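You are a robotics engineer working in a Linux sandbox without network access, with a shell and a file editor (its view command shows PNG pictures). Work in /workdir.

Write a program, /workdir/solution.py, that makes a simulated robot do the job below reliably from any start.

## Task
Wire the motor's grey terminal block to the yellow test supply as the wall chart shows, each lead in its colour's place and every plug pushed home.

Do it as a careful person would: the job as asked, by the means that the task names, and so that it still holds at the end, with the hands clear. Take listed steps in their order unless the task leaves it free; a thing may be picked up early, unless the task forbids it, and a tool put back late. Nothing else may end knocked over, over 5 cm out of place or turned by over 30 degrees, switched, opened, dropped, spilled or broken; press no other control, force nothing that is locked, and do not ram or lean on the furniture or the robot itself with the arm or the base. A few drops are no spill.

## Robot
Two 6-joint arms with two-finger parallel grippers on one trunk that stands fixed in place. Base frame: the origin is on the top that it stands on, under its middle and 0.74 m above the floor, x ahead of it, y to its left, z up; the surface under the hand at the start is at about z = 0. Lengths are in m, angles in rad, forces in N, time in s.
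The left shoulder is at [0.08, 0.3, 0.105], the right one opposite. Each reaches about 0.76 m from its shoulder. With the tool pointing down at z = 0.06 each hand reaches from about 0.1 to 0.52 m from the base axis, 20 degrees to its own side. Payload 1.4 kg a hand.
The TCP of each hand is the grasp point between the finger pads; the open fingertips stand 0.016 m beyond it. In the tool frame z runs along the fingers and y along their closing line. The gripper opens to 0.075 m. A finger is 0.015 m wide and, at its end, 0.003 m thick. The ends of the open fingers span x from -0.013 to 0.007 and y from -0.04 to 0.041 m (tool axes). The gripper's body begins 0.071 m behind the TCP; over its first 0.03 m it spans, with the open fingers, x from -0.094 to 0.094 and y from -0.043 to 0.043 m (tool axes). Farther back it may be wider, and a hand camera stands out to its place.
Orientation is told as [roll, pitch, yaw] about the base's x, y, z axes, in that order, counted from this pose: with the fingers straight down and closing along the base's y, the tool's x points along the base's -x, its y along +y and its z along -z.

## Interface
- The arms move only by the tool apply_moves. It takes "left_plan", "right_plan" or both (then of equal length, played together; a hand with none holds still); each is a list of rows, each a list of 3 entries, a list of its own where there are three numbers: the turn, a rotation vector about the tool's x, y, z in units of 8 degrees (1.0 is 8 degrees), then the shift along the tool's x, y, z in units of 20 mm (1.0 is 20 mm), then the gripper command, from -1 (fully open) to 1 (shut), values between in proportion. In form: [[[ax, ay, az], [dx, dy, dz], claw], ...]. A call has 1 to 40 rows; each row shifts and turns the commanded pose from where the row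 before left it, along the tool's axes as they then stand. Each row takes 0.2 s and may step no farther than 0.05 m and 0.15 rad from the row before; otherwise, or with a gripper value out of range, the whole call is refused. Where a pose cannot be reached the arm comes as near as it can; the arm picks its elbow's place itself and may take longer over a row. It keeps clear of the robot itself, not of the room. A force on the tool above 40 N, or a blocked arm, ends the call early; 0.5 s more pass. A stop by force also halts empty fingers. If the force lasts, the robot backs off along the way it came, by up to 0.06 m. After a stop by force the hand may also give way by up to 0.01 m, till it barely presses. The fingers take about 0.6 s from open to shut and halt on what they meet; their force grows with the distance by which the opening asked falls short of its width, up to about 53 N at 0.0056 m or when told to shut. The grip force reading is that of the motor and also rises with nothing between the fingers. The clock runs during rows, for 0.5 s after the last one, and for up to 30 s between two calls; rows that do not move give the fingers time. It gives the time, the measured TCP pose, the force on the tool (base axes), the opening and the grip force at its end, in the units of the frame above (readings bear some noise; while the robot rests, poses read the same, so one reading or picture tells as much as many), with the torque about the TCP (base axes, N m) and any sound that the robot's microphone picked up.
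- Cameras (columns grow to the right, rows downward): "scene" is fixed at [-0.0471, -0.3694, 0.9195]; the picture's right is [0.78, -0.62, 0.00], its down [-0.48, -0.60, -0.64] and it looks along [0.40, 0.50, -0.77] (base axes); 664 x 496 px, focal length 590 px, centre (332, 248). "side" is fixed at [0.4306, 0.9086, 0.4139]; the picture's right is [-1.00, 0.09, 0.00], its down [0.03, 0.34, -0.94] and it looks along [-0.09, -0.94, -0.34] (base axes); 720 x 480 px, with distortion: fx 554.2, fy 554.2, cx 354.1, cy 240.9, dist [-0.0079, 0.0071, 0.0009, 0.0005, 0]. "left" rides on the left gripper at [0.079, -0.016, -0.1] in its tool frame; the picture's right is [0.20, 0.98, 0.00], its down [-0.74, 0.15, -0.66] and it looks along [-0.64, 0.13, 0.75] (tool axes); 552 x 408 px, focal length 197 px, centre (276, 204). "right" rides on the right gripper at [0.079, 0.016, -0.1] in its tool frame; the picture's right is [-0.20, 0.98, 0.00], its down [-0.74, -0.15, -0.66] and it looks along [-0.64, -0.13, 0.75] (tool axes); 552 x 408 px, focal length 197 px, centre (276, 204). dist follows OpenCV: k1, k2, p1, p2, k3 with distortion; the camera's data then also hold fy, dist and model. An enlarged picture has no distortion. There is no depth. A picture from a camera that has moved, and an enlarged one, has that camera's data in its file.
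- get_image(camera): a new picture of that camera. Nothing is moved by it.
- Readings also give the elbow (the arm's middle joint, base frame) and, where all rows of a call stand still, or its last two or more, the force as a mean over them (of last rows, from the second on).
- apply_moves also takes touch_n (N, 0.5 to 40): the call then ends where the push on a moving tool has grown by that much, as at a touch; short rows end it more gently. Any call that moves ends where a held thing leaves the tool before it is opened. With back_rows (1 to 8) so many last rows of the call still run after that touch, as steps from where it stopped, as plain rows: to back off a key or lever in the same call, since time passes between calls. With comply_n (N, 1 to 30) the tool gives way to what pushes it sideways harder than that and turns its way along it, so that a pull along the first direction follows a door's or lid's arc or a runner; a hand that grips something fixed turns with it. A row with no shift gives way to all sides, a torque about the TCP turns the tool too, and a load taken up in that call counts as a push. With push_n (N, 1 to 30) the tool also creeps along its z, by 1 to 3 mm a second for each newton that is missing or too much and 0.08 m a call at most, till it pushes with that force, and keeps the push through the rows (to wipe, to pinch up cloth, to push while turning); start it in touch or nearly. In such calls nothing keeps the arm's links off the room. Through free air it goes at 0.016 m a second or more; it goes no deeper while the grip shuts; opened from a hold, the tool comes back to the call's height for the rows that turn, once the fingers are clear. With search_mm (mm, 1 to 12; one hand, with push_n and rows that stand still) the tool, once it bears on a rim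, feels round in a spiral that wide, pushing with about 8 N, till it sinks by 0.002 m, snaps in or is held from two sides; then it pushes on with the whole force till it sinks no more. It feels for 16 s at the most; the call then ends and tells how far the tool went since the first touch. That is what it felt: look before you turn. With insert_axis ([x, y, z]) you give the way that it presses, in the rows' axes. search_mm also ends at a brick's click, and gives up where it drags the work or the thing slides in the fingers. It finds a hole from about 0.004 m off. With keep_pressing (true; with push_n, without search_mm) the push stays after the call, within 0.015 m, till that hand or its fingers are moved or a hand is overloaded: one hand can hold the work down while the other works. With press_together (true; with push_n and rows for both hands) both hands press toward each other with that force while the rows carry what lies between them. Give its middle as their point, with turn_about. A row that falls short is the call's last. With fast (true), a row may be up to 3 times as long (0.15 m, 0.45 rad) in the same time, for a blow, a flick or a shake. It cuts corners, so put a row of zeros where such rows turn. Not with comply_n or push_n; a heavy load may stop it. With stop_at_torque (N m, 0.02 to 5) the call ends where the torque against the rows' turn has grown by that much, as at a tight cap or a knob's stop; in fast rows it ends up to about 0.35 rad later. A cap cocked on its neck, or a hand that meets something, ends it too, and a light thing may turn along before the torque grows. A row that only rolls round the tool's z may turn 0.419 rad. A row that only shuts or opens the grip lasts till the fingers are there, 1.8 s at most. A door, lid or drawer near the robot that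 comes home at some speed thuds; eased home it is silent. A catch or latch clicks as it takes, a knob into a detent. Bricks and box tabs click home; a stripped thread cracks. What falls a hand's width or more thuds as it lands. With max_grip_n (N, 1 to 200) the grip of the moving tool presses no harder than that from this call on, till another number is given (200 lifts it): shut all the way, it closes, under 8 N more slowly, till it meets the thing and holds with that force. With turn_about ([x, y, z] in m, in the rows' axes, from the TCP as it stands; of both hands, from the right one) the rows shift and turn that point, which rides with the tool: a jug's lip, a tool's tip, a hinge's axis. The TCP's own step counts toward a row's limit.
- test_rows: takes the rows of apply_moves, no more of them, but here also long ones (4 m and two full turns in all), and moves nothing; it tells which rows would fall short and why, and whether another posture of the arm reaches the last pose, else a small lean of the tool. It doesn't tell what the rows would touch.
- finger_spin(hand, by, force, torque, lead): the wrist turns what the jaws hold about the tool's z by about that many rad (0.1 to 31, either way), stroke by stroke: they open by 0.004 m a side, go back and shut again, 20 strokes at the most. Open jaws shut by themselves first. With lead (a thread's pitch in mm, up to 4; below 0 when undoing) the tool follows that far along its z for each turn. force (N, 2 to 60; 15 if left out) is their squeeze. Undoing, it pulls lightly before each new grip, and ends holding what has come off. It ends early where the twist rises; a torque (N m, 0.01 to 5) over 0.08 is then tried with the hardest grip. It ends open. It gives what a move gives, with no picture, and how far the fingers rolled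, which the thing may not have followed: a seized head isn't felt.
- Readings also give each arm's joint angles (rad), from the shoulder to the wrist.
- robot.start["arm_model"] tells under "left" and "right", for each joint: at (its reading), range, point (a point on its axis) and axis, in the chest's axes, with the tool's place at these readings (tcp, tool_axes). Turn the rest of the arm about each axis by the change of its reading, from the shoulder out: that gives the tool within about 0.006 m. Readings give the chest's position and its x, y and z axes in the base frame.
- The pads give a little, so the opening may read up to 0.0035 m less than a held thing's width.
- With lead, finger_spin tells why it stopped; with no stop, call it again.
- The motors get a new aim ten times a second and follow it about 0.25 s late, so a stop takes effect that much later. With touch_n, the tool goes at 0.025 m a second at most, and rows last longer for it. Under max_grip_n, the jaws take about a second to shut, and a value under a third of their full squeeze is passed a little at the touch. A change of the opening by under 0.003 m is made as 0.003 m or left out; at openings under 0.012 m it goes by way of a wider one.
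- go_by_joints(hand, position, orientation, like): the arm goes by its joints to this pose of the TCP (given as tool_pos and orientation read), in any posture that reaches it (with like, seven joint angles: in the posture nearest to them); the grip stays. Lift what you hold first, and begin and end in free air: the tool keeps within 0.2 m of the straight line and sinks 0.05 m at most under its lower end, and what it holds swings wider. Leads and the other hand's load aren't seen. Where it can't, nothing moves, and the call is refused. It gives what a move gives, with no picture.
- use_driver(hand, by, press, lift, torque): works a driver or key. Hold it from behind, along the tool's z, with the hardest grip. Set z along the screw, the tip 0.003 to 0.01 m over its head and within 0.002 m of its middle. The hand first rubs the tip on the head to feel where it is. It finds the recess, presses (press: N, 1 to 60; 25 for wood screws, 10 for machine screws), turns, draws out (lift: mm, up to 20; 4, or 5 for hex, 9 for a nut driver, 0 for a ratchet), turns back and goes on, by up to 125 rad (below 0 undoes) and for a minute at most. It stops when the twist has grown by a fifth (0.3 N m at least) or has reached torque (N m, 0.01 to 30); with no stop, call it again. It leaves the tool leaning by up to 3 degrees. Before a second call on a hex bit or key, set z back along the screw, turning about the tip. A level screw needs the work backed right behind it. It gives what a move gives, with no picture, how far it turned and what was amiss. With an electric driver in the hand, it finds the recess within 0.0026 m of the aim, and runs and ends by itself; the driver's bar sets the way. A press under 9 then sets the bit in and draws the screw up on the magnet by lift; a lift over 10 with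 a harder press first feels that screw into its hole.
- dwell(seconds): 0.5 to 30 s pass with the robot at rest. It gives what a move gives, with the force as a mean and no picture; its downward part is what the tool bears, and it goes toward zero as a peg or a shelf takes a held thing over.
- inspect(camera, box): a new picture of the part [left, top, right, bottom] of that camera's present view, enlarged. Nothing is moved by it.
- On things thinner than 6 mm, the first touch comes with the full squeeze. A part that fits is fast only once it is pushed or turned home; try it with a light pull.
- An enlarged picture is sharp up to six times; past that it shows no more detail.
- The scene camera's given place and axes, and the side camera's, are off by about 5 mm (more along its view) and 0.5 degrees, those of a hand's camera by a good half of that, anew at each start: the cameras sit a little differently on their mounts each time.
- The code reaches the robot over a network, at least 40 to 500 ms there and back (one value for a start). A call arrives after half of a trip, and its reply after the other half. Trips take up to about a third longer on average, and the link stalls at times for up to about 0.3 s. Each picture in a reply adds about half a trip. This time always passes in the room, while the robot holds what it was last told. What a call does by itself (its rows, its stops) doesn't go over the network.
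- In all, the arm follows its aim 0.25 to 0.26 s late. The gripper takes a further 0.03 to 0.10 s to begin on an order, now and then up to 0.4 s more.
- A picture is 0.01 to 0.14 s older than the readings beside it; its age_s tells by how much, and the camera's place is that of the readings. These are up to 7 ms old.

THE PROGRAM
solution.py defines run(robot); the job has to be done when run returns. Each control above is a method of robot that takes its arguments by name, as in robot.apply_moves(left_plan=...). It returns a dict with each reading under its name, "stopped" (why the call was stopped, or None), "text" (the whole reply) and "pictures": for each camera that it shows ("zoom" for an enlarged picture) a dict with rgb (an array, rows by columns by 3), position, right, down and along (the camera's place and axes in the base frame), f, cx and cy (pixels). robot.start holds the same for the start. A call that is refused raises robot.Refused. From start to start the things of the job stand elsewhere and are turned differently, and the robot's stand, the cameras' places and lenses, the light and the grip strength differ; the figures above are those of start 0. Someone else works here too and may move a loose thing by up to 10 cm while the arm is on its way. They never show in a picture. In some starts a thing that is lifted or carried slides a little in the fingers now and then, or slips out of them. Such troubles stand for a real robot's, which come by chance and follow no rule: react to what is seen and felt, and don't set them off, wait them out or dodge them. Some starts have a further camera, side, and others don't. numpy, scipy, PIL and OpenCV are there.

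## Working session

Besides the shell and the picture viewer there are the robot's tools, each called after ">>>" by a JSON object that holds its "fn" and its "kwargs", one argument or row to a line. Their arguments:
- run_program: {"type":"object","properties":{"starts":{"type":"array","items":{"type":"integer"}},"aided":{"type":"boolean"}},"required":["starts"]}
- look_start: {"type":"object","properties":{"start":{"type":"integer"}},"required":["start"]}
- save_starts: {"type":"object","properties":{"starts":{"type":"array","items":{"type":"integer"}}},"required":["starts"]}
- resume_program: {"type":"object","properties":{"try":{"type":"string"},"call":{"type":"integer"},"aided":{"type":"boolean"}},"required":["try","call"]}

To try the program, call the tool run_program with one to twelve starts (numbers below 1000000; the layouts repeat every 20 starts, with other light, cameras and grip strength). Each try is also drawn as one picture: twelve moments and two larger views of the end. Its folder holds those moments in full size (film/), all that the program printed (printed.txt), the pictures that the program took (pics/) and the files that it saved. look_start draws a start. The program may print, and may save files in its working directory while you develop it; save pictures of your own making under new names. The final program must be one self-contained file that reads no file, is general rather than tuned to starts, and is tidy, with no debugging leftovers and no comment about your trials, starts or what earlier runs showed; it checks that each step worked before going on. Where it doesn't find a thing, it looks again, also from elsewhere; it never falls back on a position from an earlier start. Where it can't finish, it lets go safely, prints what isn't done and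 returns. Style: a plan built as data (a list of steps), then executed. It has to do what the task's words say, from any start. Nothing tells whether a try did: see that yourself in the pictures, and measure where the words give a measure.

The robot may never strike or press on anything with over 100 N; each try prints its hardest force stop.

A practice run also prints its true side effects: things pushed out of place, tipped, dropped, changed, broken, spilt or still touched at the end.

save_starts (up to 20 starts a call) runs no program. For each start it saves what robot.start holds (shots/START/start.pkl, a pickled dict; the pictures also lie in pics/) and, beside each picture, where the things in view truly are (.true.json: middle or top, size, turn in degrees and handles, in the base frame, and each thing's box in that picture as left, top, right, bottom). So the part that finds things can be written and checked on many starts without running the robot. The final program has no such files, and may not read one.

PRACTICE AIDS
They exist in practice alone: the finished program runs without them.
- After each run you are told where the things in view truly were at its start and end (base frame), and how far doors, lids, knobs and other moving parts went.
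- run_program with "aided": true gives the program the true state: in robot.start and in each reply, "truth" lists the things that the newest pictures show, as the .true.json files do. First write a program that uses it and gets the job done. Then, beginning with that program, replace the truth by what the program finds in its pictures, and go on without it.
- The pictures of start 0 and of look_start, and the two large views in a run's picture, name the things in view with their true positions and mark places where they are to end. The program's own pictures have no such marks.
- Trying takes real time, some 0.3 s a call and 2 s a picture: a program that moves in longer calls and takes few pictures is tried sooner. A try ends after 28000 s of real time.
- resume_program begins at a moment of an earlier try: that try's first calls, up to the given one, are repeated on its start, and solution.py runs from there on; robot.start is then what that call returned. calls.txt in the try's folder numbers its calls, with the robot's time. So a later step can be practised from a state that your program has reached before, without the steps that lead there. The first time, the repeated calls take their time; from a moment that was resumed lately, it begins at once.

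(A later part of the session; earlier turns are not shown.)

View /workdir/v/a.png

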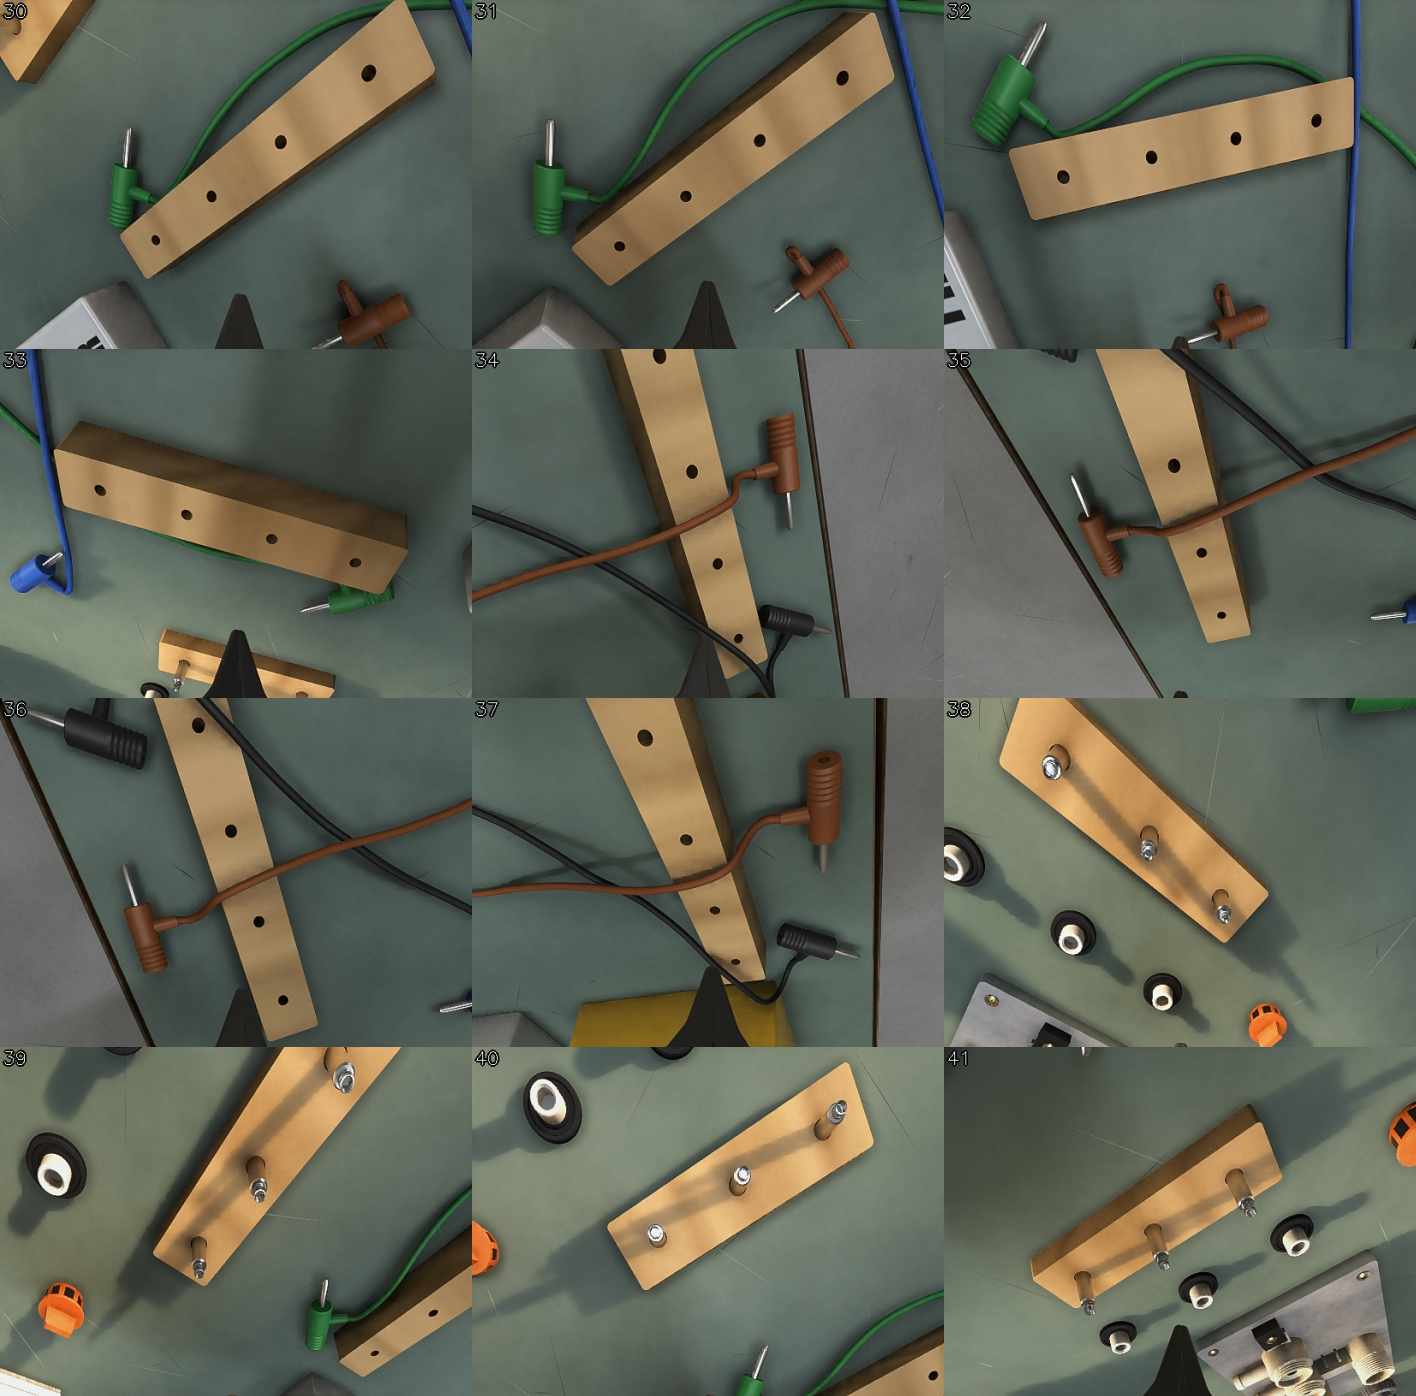

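```bash
cd /workdir && wc -l src/*.py && cat src/a_head.py src/b_arm.py
```

```text
  102 src/a_head.py
  245 src/b_arm.py
  131 src/c_view.py
  272 src/d_plug.py
  133 src/e_bench.py
  283 src/f_job.py
  288 src/g_handler.py
  256 src/h_wirer.py
   49 src/i_plan.py
   48 src/z_data.py
   12 src/z_dev.py
   23 src/z_self.py
 1842 total
"""Wire the motor's terminal block to the test supply as the wall chart shows.

One arm does the work. It calibrates itself on the sockets, then takes the plugs one by one:
it picks a plug up by its rear end, turns it upright in the fingers by leaning its pin on the
side of a wooden rack, guides the pin into its socket by eye and pushes it home.
"""
from collections import Counter, namedtuple
from contextlib import suppress
from copy import copy
from itertools import product

import cv2
import numpy as np
from scipy.optimize import least_squares
from scipy.sparse.csgraph import dijkstra
from scipy.spatial import cKDTree, distance_matrix
from scipy.spatial.transform import Rotation

# The parts' dimensions (m).
SOCKET_PITCH, DISC_RADIUS, RING_HEIGHT = 0.042, 0.008, 0.0008
SUPPLY_TOP, BLOCK_TOP = 0.055, 0.040
RACK_TOP, RACK_LENGTH, RACK_WIDTH, RACK_PITCH, RACK_HOLE = 0.024, 0.15, 0.025, 0.038, 0.0023
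BODY_RADIUS, BODY_LENGTH, PIN_RADIUS, PIN_LENGTH, TIP_RADIUS = 0.00645, 0.031, 0.002, 0.018, 0.0013
BOSS_FROM_REAR, BOSS_REACH, BOSS_RADIUS, REAR_RADIUS, REAR_HOLE = 0.020, 0.0155, 0.003, 0.006, 0.0022
CORD_LENGTH = 0.42

SOCKETS = ('L', 'N', 'E', 'F1', 'F2', 'B1', 'B2', 'FR')
UP = np.array([0.0, 0.0, 1.0])


class Trouble(Exception):
    """A step did not work out."""


# ---------------------------------------------------------------------------- geometry

def unit(v):
    return v / np.linalg.norm(v, axis=-1, keepdims=True)


def dot(a, b):
    return np.sum(a * b, axis=-1)


def apply(matrix, vector):
    return np.einsum('...ij,...j->...i', matrix, np.asarray(vector, float))


def stack(*parts):
    return np.stack(np.broadcast_arrays(*parts), axis=-1)


def level(angle):
    """The horizontal unit vector with this heading."""
    return stack(np.cos(angle), np.sin(angle), 0.0)


def heading(v):
    return np.arctan2(v[..., 1], v[..., 0])


def turn(axis, angle):
    """Rotation matrices about the x (0), y (1) or z (2) axis."""
    matrix = np.zeros(np.shape(angle) + (3, 3))
    i, j = (axis + 1) % 3, (axis + 2) % 3
    matrix[..., axis, axis] = 1
    matrix[..., i, i] = matrix[..., j, j] = np.cos(angle)
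    matrix[..., j, i] = np.sin(angle)
    matrix[..., i, j] = -np.sin(angle)
    return matrix


def from_vector(vector):
    return Rotation.from_rotvec(vector).as_matrix()


def to_vector(matrix):
    return Rotation.from_matrix(matrix).as_rotvec()


def grid(*values):
    """All combinations of the values, as one flat array for each."""
    return [axis.ravel() for axis in np.meshgrid(*values, indexing='ij')]


def from_segment(points, start, end):
    """The distances of a set of points from a line segment."""
    points, way = points - start[..., None, :], (end - start)[..., None, :]
    return np.linalg.norm(points - np.clip(dot(points, way) / dot(way, way), 0, 1)[..., None] * way, axis=-1)


def search(score, starts, spread, rounds=9, size=300):
    """The best parameters and their score: the best starts are varied at random, ever less."""
    random, tried = np.random.default_rng(0), np.asarray(starts, float)
    for shrink in np.geomspace(1, 0.04, rounds):
        best = tried[np.argsort(-score(tried))[:10]]
        changes = shrink * np.asarray(spread) * random.normal(size=(size, len(spread)))
        tried = np.vstack([best, best[random.integers(len(best), size=size)] + changes])
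    scores = score(tried)
    return tried[np.argmax(scores)], scores.max()


# ---------------------------------------------------------------------------- the arm

HANG = np.diag([-1.0, 1.0, -1.0])
SHOULDER, UPPER_ARM = np.array([0.02, 0, 0.105]), np.array([0, 0, 0.264])
FOREARM, WRIST_LINK = np.array([0.245, 0, 0.06]), np.array([0, 0, -0.074])
WRIST_TO_TCP = np.array([0.044, 0, 0.1663])
LOWEST = np.array([-2.58, -1.536, 0.035, -1.536, -1.536, -2.059])
HIGHEST = np.array([2.58, 2.059, 3.054, 1.536, 1.536, 2.059])
STIFFNESS = np.array([80.0, 80, 80, 10, 10, 10])
FRICTION = np.array([5, 13, 9, 10, 9, 7]) / 1000
SHAKE = np.outer([1.8, -1.6, 1.3, -1.1, 0.9, -0.7, 0.4, 0], FRICTION * [1, 1, -1, 1, -1, 1])
USUAL_ERRORS = np.r_[np.zeros(6), 0.02, 0, 0.03, 0.01]
OPEN = 0.075
FINGER = np.array([  # along a finger from its end: z, the lowest and the highest x, and the thickness
    (0.016, -0.005, 0.007, 0.003), (0.004, -0.017, 0.007, 0.005), (-0.008, -0.029, 0.008, 0.007),
    (-0.022, -0.043, 0.009, 0.011), (-0.036, -0.06, 0.011, 0.016), (-0.046, -0.096, 0.012, 0.018)])
PALM = np.vstack([stack(*grid(np.linspace(-0.096, 0.012, 5), np.linspace(-0.045, 0.045, 5), -0.062)),
                  stack(*grid((0.05, 0.094), (-0.03, 0, 0.03), -0.09))])
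BULK = np.array([  # balls that the robot keeps off its own body: x, y, z in the tool frame, and the radius
    (0, 0.02, 0.004, 0.008), (0, -0.02, 0.004, 0.008), (-0.067, 0.043, -0.065, 0.03), (-0.067, -0.043, -0.065, 0.03),
    (-0.004, 0.053, -0.056, 0.014), (-0.004, -0.053, -0.056, 0.014), (-0.056, 0, -0.159, 0.042),
    (0.084, -0.02, -0.107, 0.018)])
TRUNK = ((np.array([0.025, 0, 0]), np.array([-0.127, 0, 0.4]), 0.033),  # its pole and foot: two ends and a radius
         (np.array([-0.019, 0, 0]), np.array([-0.019, 0, 0.029]), 0.072))


def finger_profile(z):
    return [np.interp(-z, -FINGER[:, 0], column) for column in FINGER.T[1:]]


def fingers_meet(points, opening, spare):
    """Which of the points, in the tool frame, lie between or in the fingers."""
    x, y, z = np.moveaxis(points, -1, 0)
    low, high, thickness = finger_profile(z)
    return (x > low - spare) & (x < high + spare) & (np.abs(y) < opening / 2 + thickness + spare) & (z < 0.016 + spare)


class Arm:
    """One arm. Joints and poses are true ones; the calibration links them to the readings."""

    def __init__(self, robot, hand):
        self.robot, self.hand = robot, hand
        self.side = 1 if hand == 'left' else -1
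        self.base = np.array([0.06, 0.3 * self.side, 0])
        self.errors = USUAL_ERRORS
        self.reply = robot.start
        self.aim = None
        self.opening = OPEN

    def links(self, q):
        """The elbow, the wrist's two joints and the tool's axes."""
        plane = turn(2, q[..., 0])
        elbow = self.base + apply(plane, SHOULDER + apply(turn(1, q[..., 1]), UPPER_ARM))
        knuckle = elbow + apply(plane @ turn(1, q[..., 1] + q[..., 2] - np.pi / 2), FOREARM)
        bent = plane @ turn(1, q[..., 1:4].sum(-1) - np.pi)
        axes = bent @ turn(0, q[..., 4]) @ turn(2, q[..., 5]) @ HANG
        return elbow, knuckle, knuckle + apply(bent, WRIST_LINK), axes

    def forward(self, q):
        wrist, axes = self.links(q)[2:]
        return wrist + apply(axes, WRIST_TO_TCP), axes

    def inverse(self, place, axes):
        """The joints for a pose; the elbow is straight where it is out of reach."""
        wrist = place - apply(axes, WRIST_TO_TCP) - self.base
        yaw = heading(wrist)
        local = turn(2, -yaw) @ axes @ HANG
        pitch = np.arctan2(local[..., 0, 2], local[..., 2, 2])
        out = np.hypot(wrist[..., 0], wrist[..., 1]) - WRIST_LINK[2] * np.sin(pitch) - SHOULDER[0]
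        high = wrist[..., 2] - WRIST_LINK[2] * np.cos(pitch) - SHOULDER[2]
        upper, fore, span = UPPER_ARM[2], np.linalg.norm(FOREARM), np.hypot(out, high)
        cosines = np.array([(upper ** 2 + span ** 2 - fore ** 2) / (2 * upper * span),
                            (span ** 2 - upper ** 2 - fore ** 2) / (2 * upper * fore)]).clip(-1, 1)
        shoulder = np.arctan2(out, high) - np.arccos(cosines[0])
        elbow = np.arctan2(FOREARM[2], FOREARM[0]) + np.arccos(cosines[1])
        return stack(yaw, shoulder, elbow, pitch + np.pi - shoulder - elbow,
                     np.arcsin(np.clip(-local[..., 1, 2], -1, 1)),
                     np.arctan2(local[..., 1, 0], local[..., 1, 1]))

    def error(self, q, errors=None):
        """True minus read joints: an offset for each, and a sag under the arm's weight."""
        errors = self.errors if errors is None else errors
        elbow, knuckle, wrist, axes = self.links(q)
        out, palm = level(q[..., 0]), wrist + 0.07 * axes[..., 2]
        levers = stack(0.0, dot(elbow + knuckle - 2 * self.base, out) / 2, dot(knuckle - elbow, out),
                       dot(palm - knuckle, out), dot(wrist - palm, np.cross(UP, out)), 0.0)
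        return errors[:6] + levers * np.r_[0, errors[6:], 0]

    def margin(self, q):
        """How far the joints are from their ends, from a straight elbow and from a touch of the body (rad)."""
        read = q - self.error(q)
        elbow, _, wrist, axes = self.links(read)
        shoulder = self.base + apply(turn(2, read[..., 0]), SHOULDER)
        balls = wrist[..., None, :] + (WRIST_TO_TCP + BULK[:, :3] * [1, self.side, 1]) @ np.swapaxes(axes, -1, -2)
        gap = np.min([(from_segment(balls, start, end) - radius - BULK[:, 3]).min(-1) for start, end, radius in (
            (self.base, shoulder, 0.047), (shoulder, elbow, 0.041), *TRUNK)], 0)
        ends = np.minimum(read - LOWEST, HIGHEST - read).min(-1)
        return np.min([ends, read[..., 2] - 0.5, 10 * (gap - 0.004)], 0)

    def jacobian(self, q, point):
        place, axes = self.forward(q + np.vstack([np.zeros(6), 1e-5 * np.eye(6)]))
        moved = place + apply(axes, point)
        return (moved[1:] - moved[0]).T / 1e-5

    def outline(self, q, opening):
        """Points on the hand's surface, in the base frame."""
        z, share, side = grid((0.016, 0.01, 0.004, -0.002, -0.008, -0.022, -0.036, -0.046), (0, 0.5, 1), (-1, 1))
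        low, high, thickness = finger_profile(z)
        points = np.vstack([stack(low + share * (high - low), side * (opening / 2 + thickness), z), PALM])
        place, axes = self.forward(q)
        return place[..., None, :] + points @ np.swapaxes(axes, -1, -2)

    def reading(self, name):
        return self.reply[f'{self.hand}_{name}']

    def read_pose(self):
        axes = Rotation.from_euler('xyz', self.reading('orientation')).as_matrix() @ HANG
        return np.array(self.reading('tool_pos')), axes

    def joints(self):
        read = self.inverse(*self.read_pose())
        return read + self.error(read)

    def pose(self):
        return self.forward(self.joints())

    def command(self, q):
        """The pose to ask for so that the joints truly come to q."""
        return self.forward(q - self.error(q - self.error(q)))

    def jump(self, q):
        """Go to q by the joints; the commanded pose is known afresh from there."""
        place, axes = self.command(q)
        angles = Rotation.from_matrix(axes @ HANG).as_euler('xyz')
        self.reply = self.robot.go_by_joints(
            hand=self.hand, position=place.tolist(), orientation=angles.tolist())
        self.aim = q

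    def rows(self, path):
        places, axes = self.command(np.vstack([self.aim, *path]))
        back = np.swapaxes(axes[:-1], -1, -2)
        turns = to_vector(back @ axes[1:]) / np.radians(8)
        shifts = apply(back, np.diff(places, axis=0)) / 0.02
        claw = float(1 - 2 * self.opening / OPEN)
        return [[a.tolist(), b.tolist(), claw] for a, b in zip(turns, shifts)]

    def play(self, path, **options):
        """Run through these joints, one row each, and return the replies' text."""
        text = ''
        for first in range(0, len(path), 40):
            part = path[first:first + 40]
            self.reply = self.robot.apply_moves(**{f'{self.hand}_plan': self.rows(part)}, **options)
            self.aim = part[-1]
            text += self.reply['text']
            if self.reply['stopped'] or 'out of reach' in self.reply['text']:
                reason = self.reply['stopped'] or 'out of reach'
                self.aim = self.joints()
                with suppress(self.robot.Refused):
                    self.jump(self.aim)
                raise Trouble(f'the arm stopped: {reason}')
        return text

    def through(self, *goals, step=0.04, start=None):
        """A path through the goals, straight in the joints, with rows of at most step."""
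        path, last = [], self.aim if start is None else start
        for goal in goals:
            places, axes = self.forward(np.linspace(last, goal, 17))
            shift = np.linalg.norm(np.diff(places, axis=0), axis=1).max()
            spin = np.linalg.norm(to_vector(np.swapaxes(axes[:-1], 1, 2) @ axes[1:]), axis=1).max()
            count = int(16 * max(shift / step, spin / 0.14)) + 1
            path += list(np.linspace(last, goal, count + 1)[1:])
            last = goal
        return path

    def shifted(self, q, shift):
        """The joints with the tool shifted; it leans outward as far as the wrist needs."""
        place, axes = self.forward(q)
        leans = np.array([0] + [sign * angle for angle in np.arange(0.05, 0.8, 0.05) for sign in (-1, 1)])
        plane = turn(2, q[0])
        options = self.inverse(place + shift, plane @ turn(1, leans) @ plane.T @ axes)
        usable = np.flatnonzero(self.margin(options) > 0.02)
        if not usable.size:
            raise Trouble('the way is out of reach')
        return options[usable[0]]

    def line(self, q, shift, step=0.02):
        """A straight path that begins at q."""
        count = int(np.linalg.norm(shift) / 0.02) + 1
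        goals = [self.shifted(q, shift * (k + 1) / count) for k in range(count)]
        return [q] + self.through(*goals, step=step, start=q)

    def settle(self, q, step=0.02):
        """Go to q with a fading shake, which keeps the joints' friction from holding them off it."""
        self.play(self.through(q + SHAKE[0], step=step) + list(q + SHAKE[1:]))

    def glide(self, path, load=0.0):
        """Run through a path, leading each joint by its friction and by this load (N m)."""
        steps = np.diff([2 * path[0] - path[1], *path], axis=0)
        lead = FRICTION * np.tanh(8 * steps / (np.abs(steps).max(1, keepdims=True) + 1e-9))
        self.play(self.through(*(path + lead + load / STIFFNESS)))

    def place_of(self, point):
        place, axes = self.pose()
        return place + axes @ point

    def relax(self):
        """Ask for the joints as they are, so that the arm pushes on nothing."""
        self.play([self.joints()])

    def trim(self, point, goal, way=None, within=0.0005):
        """Bend the wrist until a point of the tool would come to the goal by going on this way.

        Without a way, it is the one that the shoulder alone gives. Tells whether it had to.
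        """
        for count in range(7):
            q = self.joints()
            rates = self.jacobian(q, point)
            rates = stack(rates[:, 3], rates[:, 4], rates[:, 1] if way is None else way)
            bend = np.linalg.solve(rates, goal - self.place_of(point))[:2]
            wanted = np.abs(bend) * np.linalg.norm(rates[:, :2], axis=0) > within
            if not wanted.any() or np.abs(bend).max() > 0.15:
                break
            lead = np.sign(bend) * np.maximum(np.sign(bend) * (self.aim - q)[3:5], 0.6 * FRICTION[3:5])
            q[3:5] += wanted * (bend + lead)
            self.play([q])
        self.relax()
        return count > 0

    def nod(self, point, height, tries=3):
        """Bring a point of the tool to this height by the shoulder alone."""
        for _ in range(tries):
            q, miss = self.joints(), height - self.place_of(point)[2]
            if abs(miss) < 0.002:
                break
            change = miss / self.jacobian(q, point)[2, 1]
            goal = self.aim.copy()
            goal[1] = q[1] + change + np.sign(change) * max(np.sign(change) * (self.aim - q)[1], FRICTION[1])
            self.play(self.through(goal, step=0.005) + [goal])

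    def grip(self, opening, force=200):
        self.opening = opening
        self.play([self.aim] * 2, max_grip_n=force)
        return self.reading('grip_width')
```

```bash
cd /workdir && cat src/h_wirer.py src/i_plan.py src/z_dev.py
```

```text
# ---------------------------------------------------------------------------- plugging in

PIVOT_HEIGHT = 0.009


def upright_axes(axis, roll):
    """The tool's axes with which an axis in the tool points straight down, for each roll."""
    hung = HANG @ axis
    return turn(2, roll) @ from_vector(unit(np.cross(hung, -UP) + 1e-12) * np.arccos(-hung[2])) @ HANG


def tilt_of(held):
    return np.arctan2(held.axis[0], held.axis[2])


class Wirer(Handler):
    """Turns plugs upright and plugs them in."""

    def __init__(self, robot, hand):
        super().__init__(robot, hand)
        self.held_views = []

    def see_held(self, box, tilts, least, fresh=False):
        """Measure how the plug sits in the fingers, from this view and the earlier ones."""
        self.check_grip()
        view = self.camera.take(box).moved(*self.camera.mount())
        self.held_views = ([] if fresh else self.held_views[-2:]) + [view]
        masks = [paint(view, self.white, 2.5 * view.scale(PAD))[self.colour] for view in self.held_views]
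        held, quality = fit_held(self.held_views, masks, np.radians(tilts))
        if quality > least:
            self.take_hold(held)
        return quality > least

    def pivot_path(self, face, inward, side, leans, slants):
        """The joints that bring the pin to the rack's face and sweep it from one slant to the next."""
        share = np.array([0, 0, 0.15, 0.35, 0.55, 0.72, 0.87, 1])
        lean, slant = (np.interp(share, (0, 1), ends)[:, None] for ends in (leans, slants))
        x, z = side * (np.cos(lean) * inward - np.sin(lean) * UP), -np.cos(lean) * UP - np.sin(lean) * inward
        axes = stack(x, np.cross(z, x), z)
        lever = np.linalg.norm(self.held.tip() - PAD)
        pads = face + PIVOT_HEIGHT * UP - PIN_RADIUS * inward - lever * (np.sin(slant) * inward - np.cos(slant) * UP)
        pads[0] -= 0.012 * inward
        return self.arm.inverse(pads - apply(axes, PAD), axes)

    def plan_pivot(self, target):
        """The best path on any rack that turns the plug in the fingers to the target tilt."""
        arm, tilt, best = self.arm, tilt_of(self.held), None
        side, sweep = (1 if tilt > target else -1), abs(tilt - target)
        firsts = [slant for slant in np.radians([45, 55, 35, 65, 25]) if abs(side * tilt - slant) < 0.9]
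        for rack, facing, along, (worse, first), last in product(
                self.bench.racks, (-1, 1), np.arange(-0.06, 0.061, 0.01), enumerate(firsts[:3]), np.radians([12, 24])):
            first = min(first, last + sweep)
            inward = facing * level(rack.pose[3] + np.pi / 2)
            face = rack.pose[:3] * [1, 1, 0] + along * level(rack.pose[3]) - RACK_WIDTH / 2 * inward
            path = self.pivot_path(face, inward, side, (side * tilt - first, side * target - last), (first, last))
            margin = arm.margin(path).min()
            if margin < 0.05:
                continue
            outline = arm.outline(path, 0.013)
            room = min(self.bench.clearance(outline).min(), outline[..., 2].min() - 0.008)
            ground = face - np.outer(np.arange(-0.01, 0.05, 0.01), inward)
            cost = (10 * max(0.2 - margin, 0) + 100 * max(0.02 - room, 0) + 3 * max(1.1 - path[:, 2].min(), 0)
                    + 0.3 * worse + 50 * self.tension(self.colour, face)
                    + 2 * self.crowding(ground, self.colour, 0.03).max() + 2 * np.linalg.norm(face - arm.place_of(PAD)))
            if room > 0.004 and (best is None or cost < best[0]):
                best = cost, path, inward
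        if best is None:
            raise Trouble('no rack can be reached to turn the plug on')
        return best[1:]

    def pivot(self, target):
        """Lean the pin on a rack with a light grip, so that the plug turns in the fingers."""
        arm = self.arm
        path, inward = self.plan_pivot(target)
        self.approach(path[0], 0.06 * UP)
        arm.grip(0, 6)
        force, lift, before = 0.0, 0.0, path[0]
        for count, q in enumerate((*path[1:], path[-1], path[-1])):
            place, axes = arm.forward(before)
            miss, rates = place + axes @ PAD - arm.place_of(PAD), inward @ arm.jacobian(q, PAD)
            force = np.clip(force + 0.8 * miss @ inward / (rates @ (rates / STIFFNESS)) + (count == 1), 0, 8 * (count > 0))
            lift = np.clip(lift + 0.5 * miss[2], -0.008, 0.008)
            goal = arm.shifted(q, lift * UP)
            arm.glide([goal + share * (before - q) for share in (2 / 3, 1 / 3, 0)], force * rates)
            before = q
        arm.relax()
        arm.grip(0)
        self.take_hold(held_plug(np.array([target, 0, 0, HOLD, 0])))
        arm.glide(arm.line(arm.joints(), 0.005 * UP - 0.015 * inward))
        self.rise(0.1)

    def plan_insertion(self, held, socket):
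        """The cost and the tool's axes for putting the plug, held like this, into the socket."""
        arm = self.arm
        axes = upright_axes(held.axis, np.radians(np.arange(0, 360, 5)))
        hover, touch, home = (arm.inverse(socket + height * UP - apply(axes, held.tip()), axes)
                              for height in (0.02, 0, -PIN_LENGTH))
        margin = np.min([arm.margin(q) for q in (hover, touch, home)], 0)
        room = self.bench.clearance(arm.outline(home, 0.026))
        cord = self.cord_side * axes[:, :, 1] @ self.bench.front()
        rim = socket + DISC_RADIUS * level(np.arange(8) * np.pi / 4) + 0.002 * UP
        cost = (1 - cord + 15 * np.maximum(0.15 - margin, 0) + 100 * np.maximum(0.01 - room, 0)
                + 8 * np.maximum(1.25 - touch[:, 2], 0) + 3 * self.bench.hides(self.camera.pose(touch)[0][:, None], rim).mean(1))
        cost[(margin < 0.04) | (room < 0.003) | (touch[:, 2] < 1.0)] = np.inf
        return cost.min(), axes[np.argmin(cost)]

    def turn_upright(self, name):
        """Turn the plug in the fingers until the socket can be reached with it upright."""
        socket = self.bench.socket(name)
        targets = np.radians([16, 20, 24, 28, 32, 36])
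        costs = [np.mean([self.plan_insertion(held_plug(np.array([target + off, 0, 0, HOLD, 0])), socket)[0]
                          for off in (-0.06, 0.06)]) + 4 * target for target in targets]
        for tries_left in (3, 2, 1, 0):
            for again in (False, True):
                if again:
                    self.rise(0.14, 0.3 * (self.bench.middle() - self.arm.place_of(PAD)) * [1, 1, 0])
                if self.see_held(HAND_BOX, np.arange(-110, 111, 4), 0.6, fresh=True) or tries_left == 3:
                    break
            else:
                raise Trouble('the plug is not seen in the fingers')
            if 0.08 < tilt_of(self.held) < 0.72 and self.plan_insertion(self.held, socket)[0] < np.inf:
                return
            if tries_left:
                self.pivot(targets[np.argmin(costs)])
        raise Trouble('the plug does not turn upright')

    def see_socket(self, socket):
        """Where the socket shows from here; where it was known to be if it is hidden."""
        seen, quality = fit_socket(self.camera.zoom(socket, 0.02), socket, 0.006)
        return seen if quality > 0.3 else socket

    def see_pin(self, fresh=False):
        tilts = np.degrees(tilt_of(self.held)) + np.arange(-24, 25, 3)
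        return self.see_held(HELD_BOX, tilts, 0.35, fresh)

    def hover(self, socket):
        """Settle with the pin above the socket."""
        arm = self.arm
        cost, axes = self.plan_insertion(self.held, socket)
        if cost == np.inf:
            raise Trouble('the socket is out of reach')
        q = arm.inverse(socket - axes @ self.held.tip(), axes)
        q[1] += 0.02 / arm.jacobian(q, self.held.tip())[2, 1]
        if np.abs(q - arm.aim).max() > 0.3:
            self.approach(q, 0.015 * UP + 0.07 * self.bench.front())
        arm.settle(q)

    def sweep(self, socket):
        """Draw the pin closely over the socket, to brush off a cord that may lie on it."""
        arm, tip, front = self.arm, self.held.tip(), self.bench.front()
        arm.nod(tip, socket[2] + 0.015)
        arm.glide(arm.line(arm.joints(), -0.018 * front))
        arm.nod(tip, socket[2] + 0.001)
        arm.glide(arm.line(arm.joints(), 0.06 * front, step=0.008))
        self.rise(arm.place_of(PAD)[2] + 0.025)

    def push(self, socket, axes, forces):
        """Push down along the pin with each force in turn; tells whether the plug snapped home."""
        arm, tip = self.arm, self.held.tip()
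        for force in forces:
            q = arm.inverse(np.r_[socket[:2], arm.place_of(tip)[2]] - axes @ tip, axes)
            goal = q - force * arm.jacobian(q, tip)[2] / STIFFNESS
            if 'snap' in arm.play(arm.through(goal, step=0.008) + [goal]):
                return True
        return False

    def peck(self, socket, bias):
        """Set the pin on the socket's mouth and push; returns whether it went home, and its aim's error."""
        arm, tip = self.arm, self.held.tip()
        arm.nod(tip, socket[2] + 0.007)
        for _ in range(3):
            socket = self.see_socket(socket)
            if not arm.trim(tip, socket + bias):
                break
        arm.nod(tip, socket[2] - 0.005, tries=1)
        place, axes = arm.pose()
        view, landed = self.camera.zoom(socket, 0.02), place + axes @ tip
        home = self.push(landed, axes, (8, 13, 16, 16))
        if home or arm.place_of(tip)[2] < socket[2] - 0.009:
            home |= self.push(socket + bias, axes, (19, 22) if home else (20, 24, 27, 30, 32, 34))
            home |= self.push(socket + bias, axes, (15, 6, 0, -3, 0))
            if not home:
                raise Trouble('the plug does not snap home')
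            return True, bias
        self.push(landed, axes, (5, 0))
        arm.relax()
        self.check_grip()
        seen, quality = fit_socket(view, socket, 0.005)
        truly = view.at_height(view.project(landed), socket[2] + RING_HEIGHT)
        return False, ((landed - truly + (seen - socket) * (quality > 0.3)) * [1, 1, 0]).clip(-0.004, 0.004)

    def insert(self, name):
        """Guide the upright plug into the socket by eye, push it home and let go."""
        socket = self.bench.socket(name)
        for again in (False, True):
            if again:
                self.sweep(socket)
            for fresh in (True, False):
                self.hover(socket)
                if not self.see_pin(fresh):
                    raise Trouble('the plug is not seen in the fingers')
                socket = self.see_socket(socket)
            self.arm.trim(self.held.tip(), socket)
            self.arm.nod(self.held.tip(), socket[2] + 0.007)
            self.see_pin()
            away = level(heading(socket - self.camera.whole.place))
            bias = 0.001 * away
            for guess in (0, 0, 0.0015, -0.0015):
                home, bias = self.peck(socket, bias + guess * away)
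                if home:
                    self.bench.plugged[name] = self.colour
                    return self.let_go()
        raise Trouble('the pin does not find the socket')

    def wire(self, colour, name):
        """Try to put a loose plug of this lead into the socket, or else to bring one within reach."""
        self.survey()
        finds = self.find_plugs(colour)
        usable = [find for find in finds if find.grasp and self.failures(colour, find.plug.middle) < 2]
        if not usable:
            return self.fetch(colour, finds[len(self.tried[colour]) % len(finds)].plug if finds else None)
        self.pick(colour, min(usable, key=lambda find: find.grasp.cost + find.crossed + 3 * find.plug.axis[2]
                              + 2 * self.failures(colour, find.plug.middle)))
        self.turn_upright(name)
        self.insert(name)

    def stands_home(self, colour, name):
        """Look whether the plug stands in its socket, all the way down."""
        top, views, sights = self.bench.socket(name) + BODY_LENGTH * UP, [], []
        middle = top - BODY_LENGTH / 2 * UP
        self.arm.grip(0)
        for aside in (-0.5, 0.5):
            sight = self.look_at(top, 0.17, unit(-self.bench.front() + aside * level(self.bench.block.pose[3]) - UP), unlike=sights)
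            sights += [] if sight is None else [sight]
            views.append(self.camera.zoom(middle, 0.035))
        gap, quality = fit_standing(views, [paint(view, self.white, view.scale(top))[colour] for view in views], middle)
        return quality > 0.4 and gap < 0.004

    def check(self, colour, name):
        """Push the plug home again if it has risen; one that has come out counts as loose."""
        if self.stands_home(colour, name):
            return
        socket = self.bench.socket(name)
        del self.bench.plugged[name]
        find = self.examine(colour, socket + 0.02 * UP)
        if find and find.plug.axis[2] < -0.9 and np.linalg.norm((find.plug.middle - socket)[:2]) < 0.006:
            self.bench.plugged[name] = colour
            if find.grasp:
                self.take(colour, find)
                self.arm.grip(0)
                place, axes = self.arm.pose()
                for forces in ((8, 16, 22, 26, 30), (15, 6, 0, -3, 0)):
                    self.push(place + axes @ self.held.tip(), axes, forces)
                self.let_go()


# ---------------------------------------------------------------------------- the job

PLAN = [
    ('brown', 'L'), ('brown', 'F1'),
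    ('green', 'E'), ('green', 'FR'),
    ('blue', 'N'), ('blue', 'B2'),
    ('black', 'B1'), ('black', 'F2'),
]
TRIES, TIME_LIMIT = 12, 6000


def set_up(robot):
    """Park the idle arm, and get the working arm to know the bench."""
    guesses = locate_supply(robot)
    park(Arm(robot, 'right'))
    wirer = Wirer(robot, 'left')
    supply = wirer.bench.supply
    wirer.find_row(supply, guesses)
    wirer.find_row(wirer.bench.block, [supply.pose[:3] + 0.245 * level(supply.pose[3])])
    wirer.calibrate()
    wirer.find_racks(*wirer.survey())
    return wirer


def execute(wirer, steps):
    """Do the steps; one that fails three times waits for the others. Checks all plugs at the end."""
    tries, plugged = Counter(), wirer.bench.plugged
    while wirer.arm.reply['t'] < TIME_LIMIT:
        waiting = [(colour, name) for colour, name in steps if name not in plugged and tries[name] < TRIES]
        if not waiting:
            return
        colour, name = min(waiting, key=lambda step: tries[step[1]] // 3)
        tries[name] += 1
        try:
            wirer.wire(colour, name)
            if len(plugged) == len(steps):
                for name in SOCKETS:
                    wirer.check(plugged[name], name)
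        except (Trouble, wirer.arm.robot.Refused) as trouble:
            print(f'{colour} to {name}: {trouble}')
            wirer.recover()


def main(robot):
    wirer = set_up(robot)
    execute(wirer, PLAN)
    for colour, name in PLAN:
        if name not in wirer.bench.plugged:
            print(f'Not done: the {colour} lead is not plugged into {name}.')


import sys; sys.path.insert(0,'/workdir')
import harness
def run(robot):
    robot=harness.Logged(robot); harness.trace(globals(),robot)
    try: dev(robot)
    except Exception:
        import traceback; robot.say(traceback.format_exc())
    robot.say('END')
def dev(robot): main(robot)
TIME_LIMIT=3000
```

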